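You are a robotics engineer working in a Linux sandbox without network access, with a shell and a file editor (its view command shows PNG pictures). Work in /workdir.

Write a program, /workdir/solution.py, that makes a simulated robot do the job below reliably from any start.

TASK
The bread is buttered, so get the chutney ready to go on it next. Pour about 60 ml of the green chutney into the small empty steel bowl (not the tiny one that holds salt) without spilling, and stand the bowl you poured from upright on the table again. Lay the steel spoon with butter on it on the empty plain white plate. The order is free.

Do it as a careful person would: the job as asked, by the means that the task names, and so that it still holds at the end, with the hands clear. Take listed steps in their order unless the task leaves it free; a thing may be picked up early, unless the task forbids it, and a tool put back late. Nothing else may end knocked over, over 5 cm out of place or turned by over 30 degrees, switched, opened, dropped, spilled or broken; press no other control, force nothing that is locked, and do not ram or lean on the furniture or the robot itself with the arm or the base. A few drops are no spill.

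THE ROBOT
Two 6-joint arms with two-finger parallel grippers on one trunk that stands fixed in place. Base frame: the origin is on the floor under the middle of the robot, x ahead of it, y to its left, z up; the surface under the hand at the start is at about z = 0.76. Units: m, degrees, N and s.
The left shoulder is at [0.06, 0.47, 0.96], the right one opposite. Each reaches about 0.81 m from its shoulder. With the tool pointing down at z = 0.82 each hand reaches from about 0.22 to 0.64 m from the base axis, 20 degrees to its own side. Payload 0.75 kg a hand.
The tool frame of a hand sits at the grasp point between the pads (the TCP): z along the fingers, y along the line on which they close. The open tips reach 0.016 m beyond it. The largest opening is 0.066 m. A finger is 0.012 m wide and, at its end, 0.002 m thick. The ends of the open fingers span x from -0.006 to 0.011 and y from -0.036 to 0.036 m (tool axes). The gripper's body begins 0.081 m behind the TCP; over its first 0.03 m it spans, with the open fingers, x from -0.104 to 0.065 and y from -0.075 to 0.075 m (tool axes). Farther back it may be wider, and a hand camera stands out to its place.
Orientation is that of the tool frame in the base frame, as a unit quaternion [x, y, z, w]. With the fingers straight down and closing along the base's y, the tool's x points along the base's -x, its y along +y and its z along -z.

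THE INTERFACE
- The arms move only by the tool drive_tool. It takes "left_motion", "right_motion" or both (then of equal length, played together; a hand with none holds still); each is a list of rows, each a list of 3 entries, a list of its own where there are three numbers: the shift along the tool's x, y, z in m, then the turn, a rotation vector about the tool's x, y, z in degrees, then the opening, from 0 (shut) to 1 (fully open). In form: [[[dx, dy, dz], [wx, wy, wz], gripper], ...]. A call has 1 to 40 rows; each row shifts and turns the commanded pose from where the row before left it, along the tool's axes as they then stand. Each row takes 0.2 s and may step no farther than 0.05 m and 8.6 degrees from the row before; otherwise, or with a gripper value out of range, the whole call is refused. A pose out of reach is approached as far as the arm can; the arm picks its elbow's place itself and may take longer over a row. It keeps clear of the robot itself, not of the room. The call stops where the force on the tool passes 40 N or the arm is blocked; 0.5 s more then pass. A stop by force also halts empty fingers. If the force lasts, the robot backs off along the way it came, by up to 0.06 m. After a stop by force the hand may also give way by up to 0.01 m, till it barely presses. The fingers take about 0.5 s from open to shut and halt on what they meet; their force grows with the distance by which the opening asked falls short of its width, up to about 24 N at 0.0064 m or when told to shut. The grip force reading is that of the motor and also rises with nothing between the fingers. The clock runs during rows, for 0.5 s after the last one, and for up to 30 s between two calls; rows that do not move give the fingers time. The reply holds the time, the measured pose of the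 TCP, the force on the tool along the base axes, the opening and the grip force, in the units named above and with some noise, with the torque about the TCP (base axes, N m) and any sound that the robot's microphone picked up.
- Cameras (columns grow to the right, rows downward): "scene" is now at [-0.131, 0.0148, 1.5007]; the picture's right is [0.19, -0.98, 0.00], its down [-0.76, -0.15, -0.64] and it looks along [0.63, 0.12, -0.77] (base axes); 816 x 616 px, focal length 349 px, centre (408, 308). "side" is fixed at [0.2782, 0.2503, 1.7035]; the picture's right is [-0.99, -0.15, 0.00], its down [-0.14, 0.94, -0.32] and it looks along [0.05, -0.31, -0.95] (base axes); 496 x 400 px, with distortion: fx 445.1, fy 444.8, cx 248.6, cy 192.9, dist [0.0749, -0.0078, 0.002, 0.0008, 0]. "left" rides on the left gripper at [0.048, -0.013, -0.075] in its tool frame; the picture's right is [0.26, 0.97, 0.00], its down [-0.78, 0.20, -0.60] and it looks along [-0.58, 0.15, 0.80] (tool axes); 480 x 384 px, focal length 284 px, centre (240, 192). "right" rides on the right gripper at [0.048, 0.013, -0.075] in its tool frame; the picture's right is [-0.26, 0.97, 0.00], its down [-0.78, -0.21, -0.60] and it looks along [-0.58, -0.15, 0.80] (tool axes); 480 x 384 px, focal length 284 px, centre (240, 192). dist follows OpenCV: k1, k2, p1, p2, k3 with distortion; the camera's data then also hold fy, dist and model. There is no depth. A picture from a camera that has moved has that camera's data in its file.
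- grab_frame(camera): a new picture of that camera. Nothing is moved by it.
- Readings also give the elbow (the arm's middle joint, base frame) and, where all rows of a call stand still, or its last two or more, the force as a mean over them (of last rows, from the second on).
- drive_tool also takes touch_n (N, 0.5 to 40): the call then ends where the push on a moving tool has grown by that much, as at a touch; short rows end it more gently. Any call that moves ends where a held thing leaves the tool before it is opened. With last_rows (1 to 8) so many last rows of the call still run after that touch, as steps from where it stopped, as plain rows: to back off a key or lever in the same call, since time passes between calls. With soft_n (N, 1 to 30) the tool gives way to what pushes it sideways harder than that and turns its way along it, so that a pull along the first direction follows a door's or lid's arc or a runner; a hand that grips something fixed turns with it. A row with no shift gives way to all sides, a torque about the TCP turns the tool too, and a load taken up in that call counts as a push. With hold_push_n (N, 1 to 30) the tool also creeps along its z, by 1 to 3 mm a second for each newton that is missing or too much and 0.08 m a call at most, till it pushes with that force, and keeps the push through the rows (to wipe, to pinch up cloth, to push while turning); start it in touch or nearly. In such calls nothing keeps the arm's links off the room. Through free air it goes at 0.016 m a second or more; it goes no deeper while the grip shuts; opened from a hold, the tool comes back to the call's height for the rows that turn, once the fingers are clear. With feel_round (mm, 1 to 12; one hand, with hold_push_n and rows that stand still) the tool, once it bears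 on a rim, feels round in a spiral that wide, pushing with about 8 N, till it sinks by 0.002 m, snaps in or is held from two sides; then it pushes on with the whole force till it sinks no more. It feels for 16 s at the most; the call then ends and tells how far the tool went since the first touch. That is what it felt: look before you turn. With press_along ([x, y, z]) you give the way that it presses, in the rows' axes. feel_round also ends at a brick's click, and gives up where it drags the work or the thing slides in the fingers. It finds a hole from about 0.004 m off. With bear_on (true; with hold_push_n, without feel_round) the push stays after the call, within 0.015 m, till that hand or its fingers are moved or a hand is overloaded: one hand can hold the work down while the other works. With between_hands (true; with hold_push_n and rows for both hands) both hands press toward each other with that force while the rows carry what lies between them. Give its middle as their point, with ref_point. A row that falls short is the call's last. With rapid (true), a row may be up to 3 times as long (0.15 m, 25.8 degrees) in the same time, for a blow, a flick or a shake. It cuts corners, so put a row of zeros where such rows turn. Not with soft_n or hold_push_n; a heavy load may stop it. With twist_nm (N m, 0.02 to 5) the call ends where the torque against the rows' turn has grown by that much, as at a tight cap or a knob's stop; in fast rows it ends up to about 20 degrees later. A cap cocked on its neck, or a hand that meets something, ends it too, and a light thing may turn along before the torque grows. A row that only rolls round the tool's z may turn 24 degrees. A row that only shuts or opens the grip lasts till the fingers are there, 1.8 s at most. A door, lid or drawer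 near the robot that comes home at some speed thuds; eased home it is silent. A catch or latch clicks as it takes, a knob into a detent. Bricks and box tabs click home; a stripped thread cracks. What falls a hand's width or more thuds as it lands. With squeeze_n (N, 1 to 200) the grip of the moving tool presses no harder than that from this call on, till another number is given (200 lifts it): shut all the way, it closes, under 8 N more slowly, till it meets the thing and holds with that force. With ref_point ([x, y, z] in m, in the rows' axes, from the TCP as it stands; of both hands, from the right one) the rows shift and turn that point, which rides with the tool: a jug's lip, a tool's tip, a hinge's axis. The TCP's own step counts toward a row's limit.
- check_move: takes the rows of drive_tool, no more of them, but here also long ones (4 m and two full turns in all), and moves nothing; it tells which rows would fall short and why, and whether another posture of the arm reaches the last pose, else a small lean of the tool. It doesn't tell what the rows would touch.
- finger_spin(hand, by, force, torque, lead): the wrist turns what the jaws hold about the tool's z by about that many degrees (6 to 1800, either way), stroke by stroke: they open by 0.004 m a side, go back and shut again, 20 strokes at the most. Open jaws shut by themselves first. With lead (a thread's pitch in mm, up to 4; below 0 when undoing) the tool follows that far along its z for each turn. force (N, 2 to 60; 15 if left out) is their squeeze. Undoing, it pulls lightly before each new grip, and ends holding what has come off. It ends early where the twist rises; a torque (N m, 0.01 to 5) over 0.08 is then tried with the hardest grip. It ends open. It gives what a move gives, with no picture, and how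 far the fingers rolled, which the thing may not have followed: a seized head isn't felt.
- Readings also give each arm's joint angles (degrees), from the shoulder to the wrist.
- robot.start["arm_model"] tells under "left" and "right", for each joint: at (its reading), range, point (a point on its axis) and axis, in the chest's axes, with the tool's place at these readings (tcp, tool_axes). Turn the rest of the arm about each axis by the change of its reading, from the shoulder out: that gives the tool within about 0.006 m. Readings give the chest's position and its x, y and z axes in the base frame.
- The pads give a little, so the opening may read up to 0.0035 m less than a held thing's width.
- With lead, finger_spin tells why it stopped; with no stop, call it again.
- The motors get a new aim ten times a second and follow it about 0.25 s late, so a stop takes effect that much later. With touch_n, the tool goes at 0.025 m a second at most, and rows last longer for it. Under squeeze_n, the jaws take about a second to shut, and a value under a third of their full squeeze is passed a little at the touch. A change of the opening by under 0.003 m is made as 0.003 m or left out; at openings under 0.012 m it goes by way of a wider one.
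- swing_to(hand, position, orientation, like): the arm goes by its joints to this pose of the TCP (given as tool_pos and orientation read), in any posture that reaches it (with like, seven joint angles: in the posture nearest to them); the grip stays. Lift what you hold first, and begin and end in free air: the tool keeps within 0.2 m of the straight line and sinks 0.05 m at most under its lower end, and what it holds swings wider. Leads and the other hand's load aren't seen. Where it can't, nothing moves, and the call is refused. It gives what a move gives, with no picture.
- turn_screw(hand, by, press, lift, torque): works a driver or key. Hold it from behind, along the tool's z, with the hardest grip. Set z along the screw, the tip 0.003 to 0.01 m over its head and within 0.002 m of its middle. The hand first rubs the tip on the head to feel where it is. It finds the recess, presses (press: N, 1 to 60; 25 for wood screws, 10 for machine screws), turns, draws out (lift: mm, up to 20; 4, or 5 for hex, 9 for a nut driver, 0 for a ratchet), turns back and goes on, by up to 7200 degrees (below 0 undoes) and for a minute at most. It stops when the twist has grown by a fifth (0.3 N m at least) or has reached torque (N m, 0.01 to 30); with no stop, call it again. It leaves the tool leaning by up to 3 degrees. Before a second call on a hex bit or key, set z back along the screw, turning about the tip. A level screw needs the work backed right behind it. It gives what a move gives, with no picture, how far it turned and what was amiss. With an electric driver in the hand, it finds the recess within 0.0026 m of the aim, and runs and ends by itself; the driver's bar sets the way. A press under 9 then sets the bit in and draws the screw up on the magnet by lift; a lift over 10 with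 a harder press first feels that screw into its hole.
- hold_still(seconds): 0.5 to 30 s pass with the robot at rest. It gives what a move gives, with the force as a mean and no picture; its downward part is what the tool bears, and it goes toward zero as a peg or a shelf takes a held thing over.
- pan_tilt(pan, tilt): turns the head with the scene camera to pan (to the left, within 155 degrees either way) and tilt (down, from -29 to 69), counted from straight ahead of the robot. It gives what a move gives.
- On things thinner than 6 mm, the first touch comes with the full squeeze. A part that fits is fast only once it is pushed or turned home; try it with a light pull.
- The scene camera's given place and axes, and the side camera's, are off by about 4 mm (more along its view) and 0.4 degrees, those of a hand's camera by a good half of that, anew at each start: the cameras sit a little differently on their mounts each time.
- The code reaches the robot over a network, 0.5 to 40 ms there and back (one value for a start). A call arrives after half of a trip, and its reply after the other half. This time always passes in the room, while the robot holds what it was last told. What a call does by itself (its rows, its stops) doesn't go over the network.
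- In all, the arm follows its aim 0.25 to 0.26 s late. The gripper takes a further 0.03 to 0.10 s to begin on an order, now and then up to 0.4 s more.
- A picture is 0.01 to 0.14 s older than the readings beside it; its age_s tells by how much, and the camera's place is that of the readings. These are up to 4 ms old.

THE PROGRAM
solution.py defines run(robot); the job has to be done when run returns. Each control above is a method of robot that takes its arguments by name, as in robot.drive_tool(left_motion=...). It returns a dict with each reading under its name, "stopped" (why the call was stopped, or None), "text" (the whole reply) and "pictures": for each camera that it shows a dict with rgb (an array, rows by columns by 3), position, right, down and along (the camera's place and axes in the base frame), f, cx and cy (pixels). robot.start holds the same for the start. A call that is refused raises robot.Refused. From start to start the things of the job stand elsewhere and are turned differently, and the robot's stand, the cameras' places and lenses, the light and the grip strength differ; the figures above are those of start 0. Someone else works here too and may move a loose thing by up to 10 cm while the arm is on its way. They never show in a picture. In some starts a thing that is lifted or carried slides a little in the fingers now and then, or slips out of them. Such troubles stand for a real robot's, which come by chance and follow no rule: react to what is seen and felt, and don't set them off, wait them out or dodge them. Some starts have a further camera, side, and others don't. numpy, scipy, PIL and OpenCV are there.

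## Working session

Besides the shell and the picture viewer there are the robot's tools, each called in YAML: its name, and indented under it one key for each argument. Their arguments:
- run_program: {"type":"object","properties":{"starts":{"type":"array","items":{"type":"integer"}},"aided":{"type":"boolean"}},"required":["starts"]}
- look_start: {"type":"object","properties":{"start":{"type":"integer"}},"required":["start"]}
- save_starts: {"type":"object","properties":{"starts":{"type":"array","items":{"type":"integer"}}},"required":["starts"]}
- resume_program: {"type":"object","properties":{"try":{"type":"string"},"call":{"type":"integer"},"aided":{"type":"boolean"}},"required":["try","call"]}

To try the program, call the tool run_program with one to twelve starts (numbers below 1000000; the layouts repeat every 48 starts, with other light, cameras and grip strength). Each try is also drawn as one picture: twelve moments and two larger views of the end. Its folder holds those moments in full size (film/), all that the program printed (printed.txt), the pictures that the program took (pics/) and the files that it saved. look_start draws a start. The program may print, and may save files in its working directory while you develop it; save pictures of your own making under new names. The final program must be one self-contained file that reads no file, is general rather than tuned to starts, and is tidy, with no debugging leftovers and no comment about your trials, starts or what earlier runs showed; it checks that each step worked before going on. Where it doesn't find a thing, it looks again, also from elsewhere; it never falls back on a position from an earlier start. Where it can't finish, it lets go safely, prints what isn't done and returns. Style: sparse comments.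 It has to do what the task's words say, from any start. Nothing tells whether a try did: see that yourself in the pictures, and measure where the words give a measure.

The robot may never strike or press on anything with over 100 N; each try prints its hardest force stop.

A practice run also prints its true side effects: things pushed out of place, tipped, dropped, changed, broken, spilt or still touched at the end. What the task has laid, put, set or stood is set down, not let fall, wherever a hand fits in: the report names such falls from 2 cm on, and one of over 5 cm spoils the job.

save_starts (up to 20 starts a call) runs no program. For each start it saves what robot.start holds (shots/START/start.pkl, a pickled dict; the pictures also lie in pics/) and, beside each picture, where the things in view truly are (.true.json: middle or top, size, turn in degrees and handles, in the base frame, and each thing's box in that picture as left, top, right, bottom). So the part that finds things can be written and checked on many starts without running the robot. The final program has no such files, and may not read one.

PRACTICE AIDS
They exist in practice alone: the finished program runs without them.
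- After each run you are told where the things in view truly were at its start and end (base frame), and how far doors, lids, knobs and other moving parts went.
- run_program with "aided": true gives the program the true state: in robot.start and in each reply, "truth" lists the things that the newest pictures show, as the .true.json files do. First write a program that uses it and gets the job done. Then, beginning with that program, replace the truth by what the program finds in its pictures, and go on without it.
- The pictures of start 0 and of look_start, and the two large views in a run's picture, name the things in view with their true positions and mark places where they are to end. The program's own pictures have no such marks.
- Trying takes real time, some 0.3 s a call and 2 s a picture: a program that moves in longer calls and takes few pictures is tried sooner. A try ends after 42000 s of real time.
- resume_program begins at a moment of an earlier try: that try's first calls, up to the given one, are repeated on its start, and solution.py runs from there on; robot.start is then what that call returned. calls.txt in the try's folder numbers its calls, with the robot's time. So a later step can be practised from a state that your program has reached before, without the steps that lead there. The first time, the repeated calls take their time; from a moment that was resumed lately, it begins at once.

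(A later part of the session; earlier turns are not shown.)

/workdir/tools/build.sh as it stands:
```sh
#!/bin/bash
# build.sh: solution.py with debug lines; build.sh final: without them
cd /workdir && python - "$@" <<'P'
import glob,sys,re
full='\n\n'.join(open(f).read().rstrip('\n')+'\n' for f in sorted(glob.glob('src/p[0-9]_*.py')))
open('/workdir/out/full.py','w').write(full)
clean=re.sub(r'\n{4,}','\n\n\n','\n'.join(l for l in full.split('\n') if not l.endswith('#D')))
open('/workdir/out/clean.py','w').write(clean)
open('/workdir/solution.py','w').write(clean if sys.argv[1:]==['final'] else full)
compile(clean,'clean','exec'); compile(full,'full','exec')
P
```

```bash
cd /workdir; cat src/p4_plan.py
```

```text
# ---------------------------------------------------------------- planning

SPOON_LIFT = 0.055
GRIP_DEPTH, BOWL_HOVER = 0.016, 0.07
CARRY_LOW, CARRY_HIGH = 0.022, 0.064
# Against the tilt: the lip's height over the other bowl's rim, and how far it is held toward the shoulder.
LIP_HEIGHT = ([0, 24, 36, 48, 60, 72], [0.075, 0.064, 0.047, 0.035, 0.029, 0.027])
FIRST_LOOK, AIMED, LAST_LOOK = 25, 33, 45
LIP_SHORT = ([0, FIRST_LOOK, AIMED], [0.07, 0.012, 0])
# The chutney clings and falls behind the lip. How steep it has to be poured depends on how thick it is.
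LIP_AHEAD, STEEP = 0.003, np.array([88, 96, 104, 112])
BOWL_BALLS = (np.vstack([0.028 * heading(np.arange(8) * 45) - 0.022 * UP, 0.042 * heading(np.arange(14) * 360 / 14) - 0.008 * UP]),
              np.r_[np.full(8, 0.022), np.full(14, 0.009)])
SPOTS = np.array([[x, y, TABLE] for x in np.arange(0.3, 0.57, 0.02) for y in np.arange(-0.16, 0.17, 0.02)])


def merit(arm, scene, poses, rounds):
    """Zero where a pose leaves plenty of joint range and room, minus infinity where it leaves too little."""
    ease = arm.ease(poses)
    room = scene.room(*arm.balls(poses), rounds)
    score = -3 * (1 - ramp(ease, 0, 14)) ** 2 - 3 * (1 - ramp(room, 0.005, 0.035)) ** 2
    return np.where((ease > 0) & (room > 0.005), score, -np.inf)


def merit_from_above(arm, scene, poses, rounds, height):
    return np.minimum(merit(arm, scene, poses, rounds), merit(arm, scene, shifted(poses, height * UP), rounds))


def ranked(scores, n):
    """The indices of the n best finite scores."""
    order = np.argsort(-scores, axis=None)[:n]
    return [np.unravel_index(i, scores.shape) for i in order if np.isfinite(scores.flat[i])]


def best_of(plans):
    return max((plan for plan in plans if plan), key=lambda plan: plan.score, default=None)


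def spoon_grasps():
    """Tool poses in the spoon's frame with the fingertips just clear of the table, and what speaks against each."""
    grasps, costs = [], []
    for along, facing, pitch in itertools.product((-0.005, -0.022, -0.038), (0, 180), range(-40, 41, 10)):
        reach = 0.016 * np.cos(np.radians(pitch)) + 0.006 * abs(np.sin(np.radians(pitch)))
        grasps.append(frame([along, 0, reach + 0.001 - SPOON_HEIGHT], fingers_down(facing, pitch)))
        costs.append((pitch / 50) ** 2 + abs(along + 0.012) * 20)
    return np.array(grasps), np.array(costs)


def rests_on_plate(arm, plate):
    """Poses of the spoon with its bowl in the well of the plate and its handle on the rim, and what speaks against each."""
    rests, costs = [], []
    for direction, nearer in itertools.product(range(0, 360, 10), (0, 0.012, 0.024)):
        middle = plate - 0.012 * heading(direction) + nearer * unit((arm.shoulder - plate) * FLAT)
        rests.append(frame(at_height(middle, TABLE + PLATE_WELL + SPOON_HEIGHT + 0.004), yaw(direction) @ nod(4)))
        costs.append(nearer * 50)
    return np.array(rests), np.array(costs)


def spoon_handling(arm, scene, rests):
    """A score for each rest of the spoon and each grasp."""
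    return merit_from_above(arm, scene, rests[..., None, :, :] @ spoon_grasps()[0], scene.rounds(), SPOON_LIFT)


def plan_spoon_move(arm, scene, rests, costs):
    grasps, grasp_costs = spoon_grasps()
    fingers = scene.bare(place(scene.spoon @ grasps, [[0, -0.024, 0], [0, 0.024, 0]]), scene.rounds("spoon", "plate")).min(-1)
    scores = (spoon_handling(arm, scene, scene.spoon) + spoon_handling(arm, scene, rests)
              - grasp_costs - costs[:, None] - 4 * (1 - ramp(fingers, 0, 0.012)) + scene.whim(len(grasps)))
    for r, g in ranked(scores, 30):
        carry = shifted(line(scene.spoon @ grasps[g], rests[r] @ grasps[g]), SPOON_LIFT * UP)
        if np.isfinite(merit(arm, scene, carry, scene.rounds())).all():
            return SimpleNamespace(score=scores[r, g], arm=arm, grasp=grasps[g], rest=rests[r])
    return None


def plan_spoon_relay(giver, taker, scene):
    """One hand lays the spoon on a bare spot from where the other one gets it to the plate."""
    rests = frame(SPOTS[:, None] + SPOON_HEIGHT * UP, yaw(np.arange(0, 360, 20))).reshape(-1, 4, 4)
    outline = [[-0.085, 0, 0], [-0.05, 0, 0], [-0.02, -0.018, 0], [-0.02, 0.018, 0], [0.02, 0, 0], [0.055, 0, 0], [0.08, 0, 0]]
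    bare = scene.bare(place(rests, outline), scene.rounds("spoon")).min(-1)
    rests, bare = rests[bare > 0.028], bare[bare > 0.028]
    if not len(rests):
        return None
    on_plate, costs = rests_on_plate(taker, scene.plate)
    onward = (spoon_handling(taker, scene, on_plate) - costs[:, None]).max(0) - spoon_grasps()[1]
    onward = (spoon_handling(taker, scene, rests) + onward).max(1)
    return plan_spoon_move(giver, scene, rests, 2 * (1 - ramp(bare, 0.028, 0.05)) - onward)


def plan_spoon(arms, scene):
    return (best_of(plan_spoon_move(arm, scene, *rests_on_plate(arm, scene.plate)) for arm in arms)
            or best_of(plan_spoon_relay(giver, taker, scene) for giver, taker in (arms, arms[::-1])))


def rim_grasps():
    """Pinches of the rim in the bowl's frame, which has x toward the lip. They lean so that the bowl hangs level."""
    grasps, costs = [], []
    for (pitch, lean, cost), side in itertools.product(((15, 10, 0), (30, 10, 0.5), (42, 10, 1.5), (52, 10, 3)), (-1, 1)):
        R = turn([1, 0, 0], -side * lean) @ fingers_down(0, pitch)
        tip, inside = R @ [0.006, 0, 0.016], R[:, 2] * GRIP_DEPTH / -R[2, 2]
        pinch = frame([0.6 * inside[0] - tip[0] - 0.0015, side * 0.047 + inside[1] - tip[1], -GRIP_DEPTH - tip[2]], R)
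        for lip in range(0, 181, 15):
            grasps.append(frame(np.zeros(3), yaw(side * lip)) @ pinch)
            costs.append(cost + (90 - abs(lip - 90)) / 45)
    return np.array(grasps), np.array(costs)


def bowl_balls(poses):
    return place(poses, BOWL_BALLS[0]), BOWL_BALLS[1]


def joined(*sets):
    return np.concatenate([centres for centres, _ in sets], -2), np.concatenate([radii for _, radii in sets])


def pouring(arm, dip, direction, tilt):
    """The pose of the chutney bowl with its lip over the other bowl. Until it can flow it stays nearer to the arm."""
    R = yaw(direction) @ nod(tilt)
    lip = (dip + LIP_AHEAD * heading(direction) + np.multiply.outer(np.interp(tilt, *LIP_HEIGHT), UP)
           + np.multiply.outer(np.interp(tilt, *LIP_SHORT), unit((arm.shoulder - dip) * FLAT)))
    return frame(lip - SOURCE.radius * R[..., 0], R)


def carry_path(arm, scene, grasp, start, end):
    """Poses of the upright bowl, just over the table where that is bare, with a score."""
    path = np.concatenate([start[None], line(start, end, 0.01, 4)])
    crowded = scene.bare(path[:, :3, 3], scene.rounds("source")) < SOURCE.radius + 0.03
    way = np.linalg.norm((path[:, None, :3, 3] - path[crowded, :3, 3]) * FLAT, axis=-1).min(1, initial=1)
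    path[:, 2, 3] = TABLE + SOURCE.height + np.clip(CARRY_HIGH - 2 * way, CARRY_LOW, None)
    score = merit(arm, scene, path @ grasp, scene.rounds("source")).min()
    if not np.isfinite(score) or scene.room(*bowl_balls(path), scene.rounds("source")).min() < 0.008:
        return None, -np.inf
    return path, score / 2 - (3 + 5 * crowded.mean()) * apart(start[:3, 3], end[:3, 3])


def picking(arm, scene, source, directions):
    """A score for each rim grasp and each direction of the lip."""
    poses = frame(source[..., None, None, :], yaw(directions)) @ rim_grasps()[0][:, None]
    fingers = scene.room(place(poses, [[0, -0.024, -0.01], [0, 0.024, -0.01]]), 0.012, scene.rounds("source"))
    approach = np.minimum(merit(arm, scene, poses, scene.rounds("source")), merit(arm, scene, withdrawn(poses, BOWL_HOVER), scene.rounds("source")))
    return approach - 5 * (1 - ramp(fingers, 0, 0.015))


def lookouts(arm, scene):
    """Poses from which this hand's camera sees the empty bowl and the air over it, with a score for each."""
    aims = np.array([between(unit(z * UP - arm.lens), UP) for z in (-0.01, 0.012, 0.04)])
    direction, slope, distance, roll, aim = np.reshape(np.meshgrid(
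        np.arange(0, 360, 15), (25, 32, 39, 47), (0.23, 0.28, 0.33), np.arange(-180, 180, 30), range(len(aims))), (5, -1))
    view = yaw(direction) @ nod(90 + slope)
    R = view @ yaw(roll) @ aims[aim.astype(int)]
    poses = frame(scene.dip + 0.045 * UP - distance[:, None] * view[..., 2] - R @ arm.lens, R)
    score = merit(arm, scene, poses, scene.rounds()) - 6 * (distance - 0.23) - ((slope - 31) / 14) ** 2 + scene.whim(len(poses))
    score -= 4 * (1 - arm.sees(poses, circle(scene.dip + 0.075 * UP, UP, 0.085, 16)).mean(1))
    usable = (scene.room(*arm.balls(poses, fingers=True), scene.rounds()) > 0.03) & arm.sees(poses, circle(scene.dip, UP, DIP.radius + 0.008, 12)).all(1)
    groups = [np.where(usable & (direction == d), score, -np.inf) for d in np.unique(direction)]
    best = sorted((i for group in groups for i, in ranked(group, 40)), key=lambda i: -score[i])
    return poses[best], score[best]


def pouring_balls(arm, grasp, bowl):
    """What hangs over the other bowl: the hand, the tilted bowl and the tongue of chutney at its lip."""
    tongue = place(bowl, [[SOURCE.radius, y, 0] for y in (-0.012, 0, 0.012)]) - 0.004 * UP
    return joined(arm.balls(bowl @ grasp), bowl_balls(bowl), (tongue, np.full(3, 0.008)))


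def watching(eye, poses, arm, grasp, dip, direction, carried):
    """How well the pour is seen from each lookout of the other hand, which has to keep out of its way."""
    bowls = pouring(arm, dip, direction, np.array([FIRST_LOOK, AIMED, 50, 72, *STEEP[::3]]))
    lenses = place(poses, [eye.lens])[:, 0]
    passed = np.concatenate([carried, bowls])
    free = spacing(eye.balls(poses, fingers=True), joined(arm.balls(passed @ grasp), bowl_balls(passed)))
    wall = dip - 0.011 * UP + 0.035 * heading(azimuth(dip - lenses)[:, None] + np.linspace(-55, 55, 9))
    level = 1 - np.mean([hidden(lenses, wall, pouring_balls(arm, grasp, shifted(bowls[3], -drop * UP))) for drop in (0.003, 0.01)], (0, 2))
    rim = []
    for bowl in bowls[:3]:
        points, margin = (circle(bowl[:3, 3], bowl[:3, 2], SOURCE.radius + extra, 16) for extra in (0, 0.016))
        toward = lenses - bowl[:3, 3]
        facing = toward @ bowl[:3, 2] / np.linalg.norm(toward, axis=1)
        rim.append(ramp(facing, 0.1, 0.45) * (eye.sees(poses, margin) & ~hidden(lenses, points, arm.balls(bowl @ grasp))).mean(1))
    rim = np.min(rim, 0)
    score = -5 * (1 - level) - 7 * (1 - rim) - 2 * (1 - ramp(free, 0.03, 0.06))
    return np.where((free > 0.03) & (level > 0.55) & (rim > 0.5), score, -np.inf)


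def pour_scores(arm, scene, directions):
    """A score and the steepest tilt for each rim grasp and each direction of pouring."""
    grasps, costs = rim_grasps()
    bowls = pouring(arm, scene.dip, directions[:, None], np.array([0, 15, AIMED, 50, 70, *STEEP]))
    poses = bowls @ grasps[:, None, None]
    scores = merit(arm, scene, poses, scene.rounds("source")) - 8 * (1 - ramp(arm.inverse(poses)[..., 2], 42, 68)) ** 2
    scores = np.where(scene.room(*bowl_balls(bowls), scene.rounds("source", "dip")) > 0.015, scores, -np.inf)
    steeper = np.cumprod(np.isfinite(scores[..., 1 - len(STEEP):]), -1).sum(-1)
    return scores[..., :1 - len(STEEP)].min(-1) - costs[:, None] - np.array([5, 2, 0.5, 0])[steeper], STEEP[steeper]


def plan_pour(arm, eye, scene, source):
    directions = np.arange(0, 360, 15)
    picks = picking(arm, scene, source, directions)[:, None] - abs(wrap(directions - directions[:, None])) / 90
    scores, steepest = pour_scores(arm, scene, directions)
    scores = scores + picks.max(-1) + scene.whim(len(scores))[:, None]
    poses, views = lookouts(eye, scene)
    plans = []
    for g, d in ranked(scores, 40 if len(poses) else 0):
        if plans and best_of(plans).score > scores[g, d] + views[0] - 1:
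            break
        grasp, start = rim_grasps()[0][g], frame(source, yaw(directions[picks[g, d].argmax()]))
        path, carrying = carry_path(arm, scene, grasp, start, pouring(arm, scene.dip, directions[d], 0))
        if path is None:
            continue
        sight = views + watching(eye, poses, arm, grasp, scene.dip, directions[d], path[::4])
        if np.isfinite(sight.max()):
            plans.append(SimpleNamespace(score=scores[g, d] + carrying + sight.max(), arm=arm, grasp=grasp, start=start, path=path,
                                         direction=directions[d], steepest=steepest[g, d], eye=eye, lookout=poses[sight.argmax()]))
            plans[-1].parts = np.round([scores[g, d], carrying, views[sight.argmax()], sight.max() - views[sight.argmax()], g, steepest[g, d]], 1)  #D
    return best_of(plans)


def plan_bowl_relay(giver, taker, scene):
    """One hand stands the chutney bowl on a bare spot from where the other one can pour it."""
    directions = np.arange(0, 360, 15)
    spots = SPOTS + SOURCE.height * UP
    spots = spots[scene.bare(spots, scene.rounds("source")) > SOURCE.radius + 0.025]
    spots = spots[np.linalg.norm(spots - scene.source, axis=1) > 0.03]
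    if not len(spots) or not np.isfinite(pour_scores(taker, scene, directions)[0].max()):
        return None
    grasps, costs = rim_grasps()
    plain = costs == 0
    give, take = (picking(arm, scene, spots, directions)[:, plain] for arm in (giver, taker))
    picks = picking(giver, scene, scene.source, directions)[plain, None] - abs(wrap(directions - directions[:, None])) / 90
    scores = give + picks.max(-1) + take.max((1, 2), keepdims=True)
    scores -= 2 * (1 - ramp(scene.bare(spots, scene.rounds("source")) - SOURCE.radius, 0.025, 0.05))[:, None, None]
    tried = set()
    for s, g, d in ranked(scores, 400):
        start, end = frame(scene.source, yaw(directions[picks[g, d].argmax()])), frame(spots[s], yaw(directions[d]))
        path, _ = carry_path(giver, scene, grasps[plain][g], start, end)
        if path is None or s in tried or len(tried) > 5:
            continue
        tried.add(s)
        onward = plan_pour(taker, giver, scene, spots[s])
        if onward:
            return SimpleNamespace(score=scores[s, g, d] + onward.score - 2, arm=giver, grasp=grasps[plain][g], start=start, path=path, eye=None)
    return None


def plan_chutney(arms, scene):
    pairs = (arms, arms[::-1])
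    direct = best_of(plan_pour(arm, eye, scene, scene.source) for arm, eye in pairs)
    if direct and direct.score > -8.5:
        return direct
    return best_of([direct] + [plan_bowl_relay(giver, taker, scene) for giver, taker in pairs])
```

```bash
cd /workdir; cat src/p5_job.py
```

```text
# ---------------------------------------------------------------- the job

HEAD_VIEWS = ((0, 52), (20, 56), (-20, 56), (0, 42))
SPOON_WIDTHS, RIM_WIDTHS = (0.003, 0.022), (0.0018, 0.011)
# The chutney falls in lumps, and the last of them while its bowl is being righted.
NEARLY_ML, ENOUGH_ML, LEAST_ML = WANTED_ML - 8, WANTED_ML - 6, WANTED_ML - 12
TRIES, DRAINING_LOOKS = 6, 10


def true(name, seen=None):  #D
    t = TRUTH.get(name)  #D
    if t: print('   true', name, t['centre'], 'tilt', t['tilt'], 'yaw', t['yaw'], '' if seen is None else np.round(1e3 * (seen - t['centre']), 1))  #D


def holds(arm, widths):
    return widths[0] < arm.width() < widths[1]


def check_hold(arm, widths, thing):
    if not holds(arm, widths):
        raise Setback(f"the {thing} is not in the {arm.hand} hand")


def set_down(arm, way, widths):
    """Takes what the hand holds along the way to its end, lowers it till it stands, and lets go."""
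    for _ in range(3):
        if not holds(arm, widths):
            break
        try:
            nearest = np.argmin([np.dot(gap(arm.pose(), T), (1, 0.002)) for T in way])
            arm.trace(way[min(nearest + 1, len(way) - 1):])
            arm.settle(way[-1], 0.005)
            break
        except Setback as setback:
            print(setback)
    if holds(arm, widths):
        arm.touch_down()
    arm.grip(0.5)
    arm.trace([shifted(withdrawn(arm.pose(), 0.02), 0.01 * UP), shifted(withdrawn(arm.pose(), 0.03), 0.04 * UP)], 0.008)


def standing_bowl(arm, bowl, expected):
    """Where the hand's camera sees the bowl, which has to be about where it was."""
    for _ in range(2):
        camera = arm.look()
        centre, normal, share = fit_rim(camera, bowl, expected)
        if VERBOSE: print('bowl', arm.hand, bowl.radius, centre, normal, round(share, 2), 'expected', expected)  #D
        leeway = 0.03 + 0.15 * np.linalg.norm(expected - camera.position)
        if share > 0.3 and normal[2] > 0.98 and np.linalg.norm(centre - expected) < leeway:
            return arm.level_by(centre, normal)
    raise Setback("a bowl is not where it was")


def lowest_point(bowl):
    return bowl[:3, 3] - SOURCE.radius * unit(UP - bowl[:3, 2] * bowl[2, 2])


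class Pour:
    """One hand tilts the chutney bowl while the other hand's camera guides its lip and gauges the level."""

    def __init__(self, plan, dip, shift, level):
        self.plan, self.arm, self.grasp = plan, plan.arm, plan.grasp
        self.dip, self.shift, self.level = dip, shift, level
        self.tilt, self.width, self.draining = 0.0, 0.0, 0

    def enough(self):
        return self.level >= (ENOUGH_ML if self.draining < DRAINING_LOOKS else LEAST_ML)

    def held(self):
        return self.arm.pose() @ np.linalg.inv(self.grasp)

    def wanted(self, tilt):
        return pouring(self.arm, self.dip, self.plan.direction, tilt)

    def slid(self):
        return abs(self.arm.width() - self.width) > 0.00035

    def tilt_to(self, tilt, degrees):
        tilts = np.linspace(self.tilt, tilt, max(2, int(abs(tilt - self.tilt) / degrees) + 1))[1:]
        self.arm.trace(self.wanted(tilts) @ self.grasp)
        self.tilt = tilt

    def look(self):
        check_hold(self.arm, RIM_WIDTHS, "chutney bowl")
        camera = self.plan.eye.look()
        camera.position += self.shift
        centre, _, share = fit_rim(camera, DIP, self.dip, search=8)
        LOG.append(dict(tilt=self.tilt, position=camera.position, axes=camera.axes, rgb=camera.rgb.astype(np.uint8), f=camera.focal, c=camera.centre, held=self.held(), grasp=self.grasp, dip=self.dip, tool=self.arm.pose(), hand=self.arm.hand, direction=self.plan.direction, truth=dict(TRUTH), time=self.arm.reading['time_s']))  #D
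        print('LOOK', len(LOG) - 1, 'tilt', round(self.tilt, 1), 'dip', round(share, 2), np.round(1e3 * (centre - self.dip), 1), end=' ')  #D
        if 'steel bowl of green chutney' in TRUTH and self.tilt:  #D
            tt = TRUTH['steel bowl of green chutney']; tn = (yaw(azimuth(self.held()[:3, 2])) @ nod(tt['tilt']))[:, 2]  #D
            tl = lowest_point(frame(tt['centre'] + 0.022 * tn, between(UP, tn))) - TRUTH['small steel dip bowl']['centre'] - 0.018 * UP  #D
            print('true tilt', tt['tilt'], 'lip', np.round(1e3 * tl @ yaw(self.plan.direction)), end=' ')  #D
        print('w', self.arm.width(), 'model', np.round(1e3 * (lowest_point(self.held()) - self.dip) @ yaw(self.plan.direction)) if self.tilt else '')  #D
        if share < 0.2 or np.linalg.norm(camera.pixels(centre) - camera.pixels(self.dip)) > 5:
            raise Setback("the empty bowl is not where it was")
        # The watching arm creeps a little.
        camera.position = self.dip - unit(centre - camera.position) * np.linalg.norm(self.dip - camera.position)
        return camera

    def sight(self, tilt, farthest):
        """Finds how the bowl truly hangs at this tilt. True if that is as it was thought."""
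        self.tilt_to(tilt, 2)
        held, self.width = self.held(), self.arm.width()
        centre, normal, share = fit_rim(self.look(), SOURCE, held[:3, 3], held[:3, 2], lifted=True)
        seen = frame(centre, between(held[:3, 2], normal) @ held[:3, :3])
        far, angle = gap(held, seen)
        print('   held', round(share, 2), 'off', np.round(1e3 * (lowest_point(seen) - lowest_point(held)) @ yaw(self.plan.direction), 1), 'angle', round(angle, 1), 'tilt', round(np.degrees(np.arccos(normal[2])), 1))  #D
        if share < 0.38 or far > farthest or angle > 30:
            return False
        self.grasp = np.linalg.inv(seen) @ self.arm.pose()
        return far < 0.006 and angle < 4

    def aim(self):
        self.sight(FIRST_LOOK, 0.07)
        if not any(self.sight(AIMED, 0.07) for _ in range(4)):
            raise Setback("the lip of the chutney bowl could not be brought over the other bowl")
        if not self.level:
            self.sight(LAST_LOOK, 0.012)

    def gauge(self):
        level = poured_ml(self.look(), self.dip, pouring_balls(self.arm, self.grasp, self.held()))
        print('   ML', level and round(level, 1), round(LINE[2], 2))  #D
        if level is not None:
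            self.level = level
        return level is not None

    def fill(self, tilt, goal):
        """Tilts on in small steps till the goal is reached, the level is lost from sight, the bowl slides or is drained."""
        blind = 0
        while self.draining < DRAINING_LOOKS:
            before = self.level
            if tilt > self.plan.steepest:
                self.draining += 1
                self.tilt_to(self.plan.steepest - 8, 4)
            self.tilt_to(min(tilt, self.plan.steepest), 4 if self.draining else 1)
            if self.slid():
                break
            self.arm.wait(2.5 if self.level < 36 or self.draining else 1.2)
            blind = 0 if self.gauge() else blind + 1
            if self.level >= goal or blind > 2 or self.slid():
                break
            aside = apart(lowest_point(self.held()), lowest_point(self.wanted(self.tilt)))
            running = self.level > max(before + 3.5, 20)
            tilt += 0.3 if running or aside > 0.007 else float(np.interp(self.level, (20, 40), (3, 1.2)))
        return self.tilt

    def run(self):
        try:
            self.aim()
            tilt = LAST_LOOK + 3
            for _ in range(5):
                tilt = self.fill(tilt, max(NEARLY_ML, self.level + 3))
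                self.tilt_to(AIMED, 2)
                self.arm.wait(8)
                self.gauge()
                if self.enough() or self.draining >= DRAINING_LOOKS:
                    return
                if self.slid():
                    self.aim()
                    tilt -= 10
                tilt = max(tilt - 6, LAST_LOOK + 3)
        finally:
            if holds(self.arm, RIM_WIDTHS):
                self.tilt_to(0, 2)


class Job:
    def __init__(self, robot):
        self.robot, self.arms, self.scene = robot, [Arm(robot, hand) for hand in HANDS], None
        self.poured, self.filled, self.setbacks = 0.0, False, 0

    def other(self, arm):
        return self.arms[arm is self.arms[0]]

    def travel(self, arm, T):
        arm.travel(T, self.scene, self.other(arm))

    def park(self, waist=0):
        for arm in sorted(self.arms, key=lambda arm: -arm.pose()[2, 3]):
            arm.park(self.scene, self.other(arm), waist)

    def survey(self, *wanted):
        for waist in (0, -40):
            self.park(waist)
            for pan, tilt in HEAD_VIEWS:
                self.robot.pan_tilt(pan=pan, tilt=tilt)
                scene = Scene(snapshot(self.robot, "scene"), self.setbacks)
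                if all(getattr(scene, name) is not None for name in wanted):
                    self.scene = scene
                    return scene
        raise Setback("not found: " + ", ".join(name for name in wanted if getattr(scene, name) is None))

    def check_places(self, *names):
        camera = snapshot(self.robot, "scene")
        for name in names:
            if getattr(self.scene, name) is not None and self.scene.vacated(name, camera):
                raise Setback(f"the {name} has been moved")

    def spoon_step(self):
        """True if the spoon is seen to lie on the plate; else it is moved."""
        scene = self.survey("spoon", "plate")
        true('steel butter spoon', scene.spoon[:3, 3]); true('side plate', scene.plate)  #D
        middle, bowl = place(scene.spoon, [[0, 0, 0], [0.056, 0, 0]])
        if apart(middle, scene.plate) < 0.068 and apart(bowl, scene.plate) < 0.08:
            return True
        plan = plan_spoon(self.arms, scene)
        if not plan:
            raise Setback("no hand reaches the spoon and the plate")
        print('spoon plan', plan.arm.hand, round(plan.score, 1), 'grasp', plan.grasp[:3, 3], plan.grasp[:3, 2], plan.grasp[:3, 0], 'rest', plan.rest[:3, 3], round(azimuth(plan.rest[:3, 0])))  #D
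        arm = plan.arm
        self.take_spoon(arm, plan.grasp)
        taken, put = arm.pose(), plan.rest @ plan.grasp
        way = [shifted(put, SPOON_LIFT * UP), shifted(taken, SPOON_LIFT * UP), shifted(taken, 0.015 * UP)]
        try:
            check_hold(arm, SPOON_WIDTHS, "spoon")
            arm.rise(SPOON_LIFT)
            check_hold(arm, SPOON_WIDTHS, "spoon")
            arm.trace(way[:1], 0.02, 5)
            check_hold(arm, SPOON_WIDTHS, "spoon")
            self.check_places("plate")
            true('steel butter spoon', plan.rest[:3, 3])  #D
            way = [way[0], shifted(put, 0.012 * UP)]
        finally:
            set_down(arm, polyline(way), SPOON_WIDTHS)
        return False

    def take_spoon(self, arm, grasp):
        spoon = self.scene.spoon
        arm.opening = 0.65
        self.travel(arm, shifted(spoon @ grasp, SPOON_LIFT * UP))
        self.check_places("spoon", "plate", "source", "dip")
        for height in (0.03, 0.016):
            seen = spoon_near(arm.look(), spoon, self.scene.plate, 10, 0.14)
            if seen is None:
                raise Setback("the spoon is not where it was")
            aside = (place(seen, [grasp[:3, 3]]) - place(spoon, [grasp[:3, 3]]))[0] @ spoon[:3, 1]
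            if VERBOSE: print('aside', round(aside, 4), 'along', round((seen - spoon)[:3, 3] @ spoon[:3, 0], 4))  #D
            spoon = shifted(spoon, aside * spoon[:3, 1])
            arm.settle(shifted(spoon @ grasp, height * UP), 0.004)
        arm.touch_down()
        arm.grip(0)

    def chutney_step(self):
        """True if the chutney has been poured and its bowl is seen to stand; else it is poured or brought within reach."""
        scene = self.survey("source", "dip")
        true('steel bowl of green chutney', scene.source); true('small steel dip bowl', scene.dip)  #D
        if self.filled:
            return True
        plan = plan_chutney(self.arms, scene)
        if not plan:
            raise Setback("no hand can pour from where the bowls stand")
        print('chutney plan', plan.arm.hand, round(plan.score, 1), *(('dir', plan.direction, plan.parts) if plan.eye else ('relay', plan.path[-1, :3, 3])))  #D
        arm, pour = plan.arm, self.post_lookout(plan) if plan.eye else None
        start = self.take_bowl(arm, plan.start, plan.grasp)
        fading = np.linspace(1, 0, len(plan.path))[:, None]
        trail = shifted(plan.path, fading * (start - plan.start)[:3, 3]) @ plan.grasp
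        way = trail[:1]
        try:
            check_hold(arm, RIM_WIDTHS, "chutney bowl")
            arm.trace(way, 0.006)
            check_hold(arm, RIM_WIDTHS, "chutney bowl")
            if pour:
                pour.look()
            way = trail[::-1]
            arm.trace(trail[1:])
            if pour:
                pour.run()
            else:
                way = trail
        finally:
            if pour:
                self.poured, self.filled = pour.level, pour.enough()
                pickle.dump(LOG, open('log.pkl', 'wb'))  #D
            low = frame(at_height(way[-1][:3, 3], (start @ plan.grasp)[2, 3] + 0.012), way[-1][:3, :3])
            set_down(arm, [*way, low], RIM_WIDTHS)
        if pour:
            plan.eye.rise(0.04)
        return False

    def post_lookout(self, plan):
        eye, dip = plan.eye, self.scene.dip
        self.travel(eye, shifted(plan.lookout, 0.04 * UP))
        eye.trace([plan.lookout])
        eye.trace([shifted(plan.lookout, standing_bowl(eye, DIP, dip) - dip)])
        return Pour(plan, dip, dip - standing_bowl(eye, DIP, dip), self.poured)

    def take_bowl(self, arm, start, grasp):
        arm.opening = 0.55
        self.travel(arm, withdrawn(start @ grasp, BOWL_HOVER))
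        self.check_places("source", "dip", "plate")
        for height in (0.035, 0):
            start = frame(standing_bowl(arm, SOURCE, start[:3, 3]), start[:3, :3])
            true('steel bowl of green chutney', start[:3, 3] - 0.022 * UP)  #D
            arm.settle(withdrawn(start @ grasp, height), 0.0025 if height == 0 else 0.006, 0.008)
        arm.grip(0)
        return start


import pickle; LOG = []  #D


def run(robot):
    job = Job(robot)
    steps = {"the spoon is not on the plate": job.spoon_step, "the chutney is not poured": job.chutney_step}
    for undone, step in list(steps.items()):
        job.setbacks = 0
        for _ in range(TRIES):
            try:
                if step():
                    del steps[undone]
                    break
            except Setback as setback:
                print(setback)
                job.setbacks += 1
    job.park()
    print("Not done: " + "; ".join(steps) if steps else f"Done: about {job.poured:.0f} ml poured.")
```

```bash
cd /workdir; sed -i 's/> 0.00035/> 0.0005/; s/WANTED_ML - 8, WANTED_ML - 6, WANTED_ML - 12/WANTED_ML - 7, WANTED_ML - 5, WANTED_ML - 12/' src/p5_job.py; grep -n "0.0005\|NEARLY_ML, " src/p5_job.py; bash tools/build.sh; cat tools/brief.py
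```

```text
6:NEARLY_ML, ENOUGH_ML, LEAST_ML = WANTED_ML - 7, WANTED_ML - 5, WANTED_ML - 12
76:        return abs(self.arm.width() - self.width) > 0.0005
153:                tilt = self.fill(tilt, max(NEARLY_ML, self.level + 3))
import sys,re
for run in sys.argv[1:]:
    print('=====',run)
    out=[]; seq=None
    for l in open(f'/workdir/runs/{run}/log.txt'):
        l=l.rstrip()
        if re.match(r'\s+t \d|round |spoon score|   resync|aside|   true |level strength|bowl (left|right)|   vacated \w+ [01]\.',l): continue
        l=re.sub(r'\s+',' ',l).replace('[ ','[').replace('.]',']').replace('. ',' ')
        l=re.sub(r'dip (0\.[5-9]\d*|1\.0) \[[^\]]*\] ','',l)
        if l.startswith((' ML',' held')) and out: out[-1]+=l
        else: out.append(l)
    res=[]; last=None
    for o in out:
        m=re.match(r'LOOK (\d+) tilt ([\d.]+) (dip \S+ \[[^\]]*\] )?(true tilt \d+ lip (\[[^\]]*\]) )?w ([\d.]+) model.* ML (\S+)',o)
        if not m:
            res.append(re.sub(r' model \[[^\]]*\]','',o)[:170]); last=None; continue
        i,t,dip,_,lip,w,ml=m.groups()
        if last is None: res.append('  pour:'); lastlip=None; lw=None
        s=f' {float(t):.0f}:{ml if ml=="None" else round(float(ml))}'
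        if ml=='0.0' and last=='0.0': s=''
        if lip:
            v=[float(x) for x in lip[1:-1].split()]
            if lastlip is None or max(abs(a-b) for a,b in zip(v[:2],lastlip[:2]))>4 or v[2]<17 : s+=f'#{i}'+lip.replace(' ',','); lastlip=v
        if lw is None or abs(float(w)-lw)>.00032: s+=f'w{w}'; lw=float(w)
        if dip: s+='('+dip+')'
        res[-1]+=s; last=ml
    print('\n'.join(res[:60]))
```

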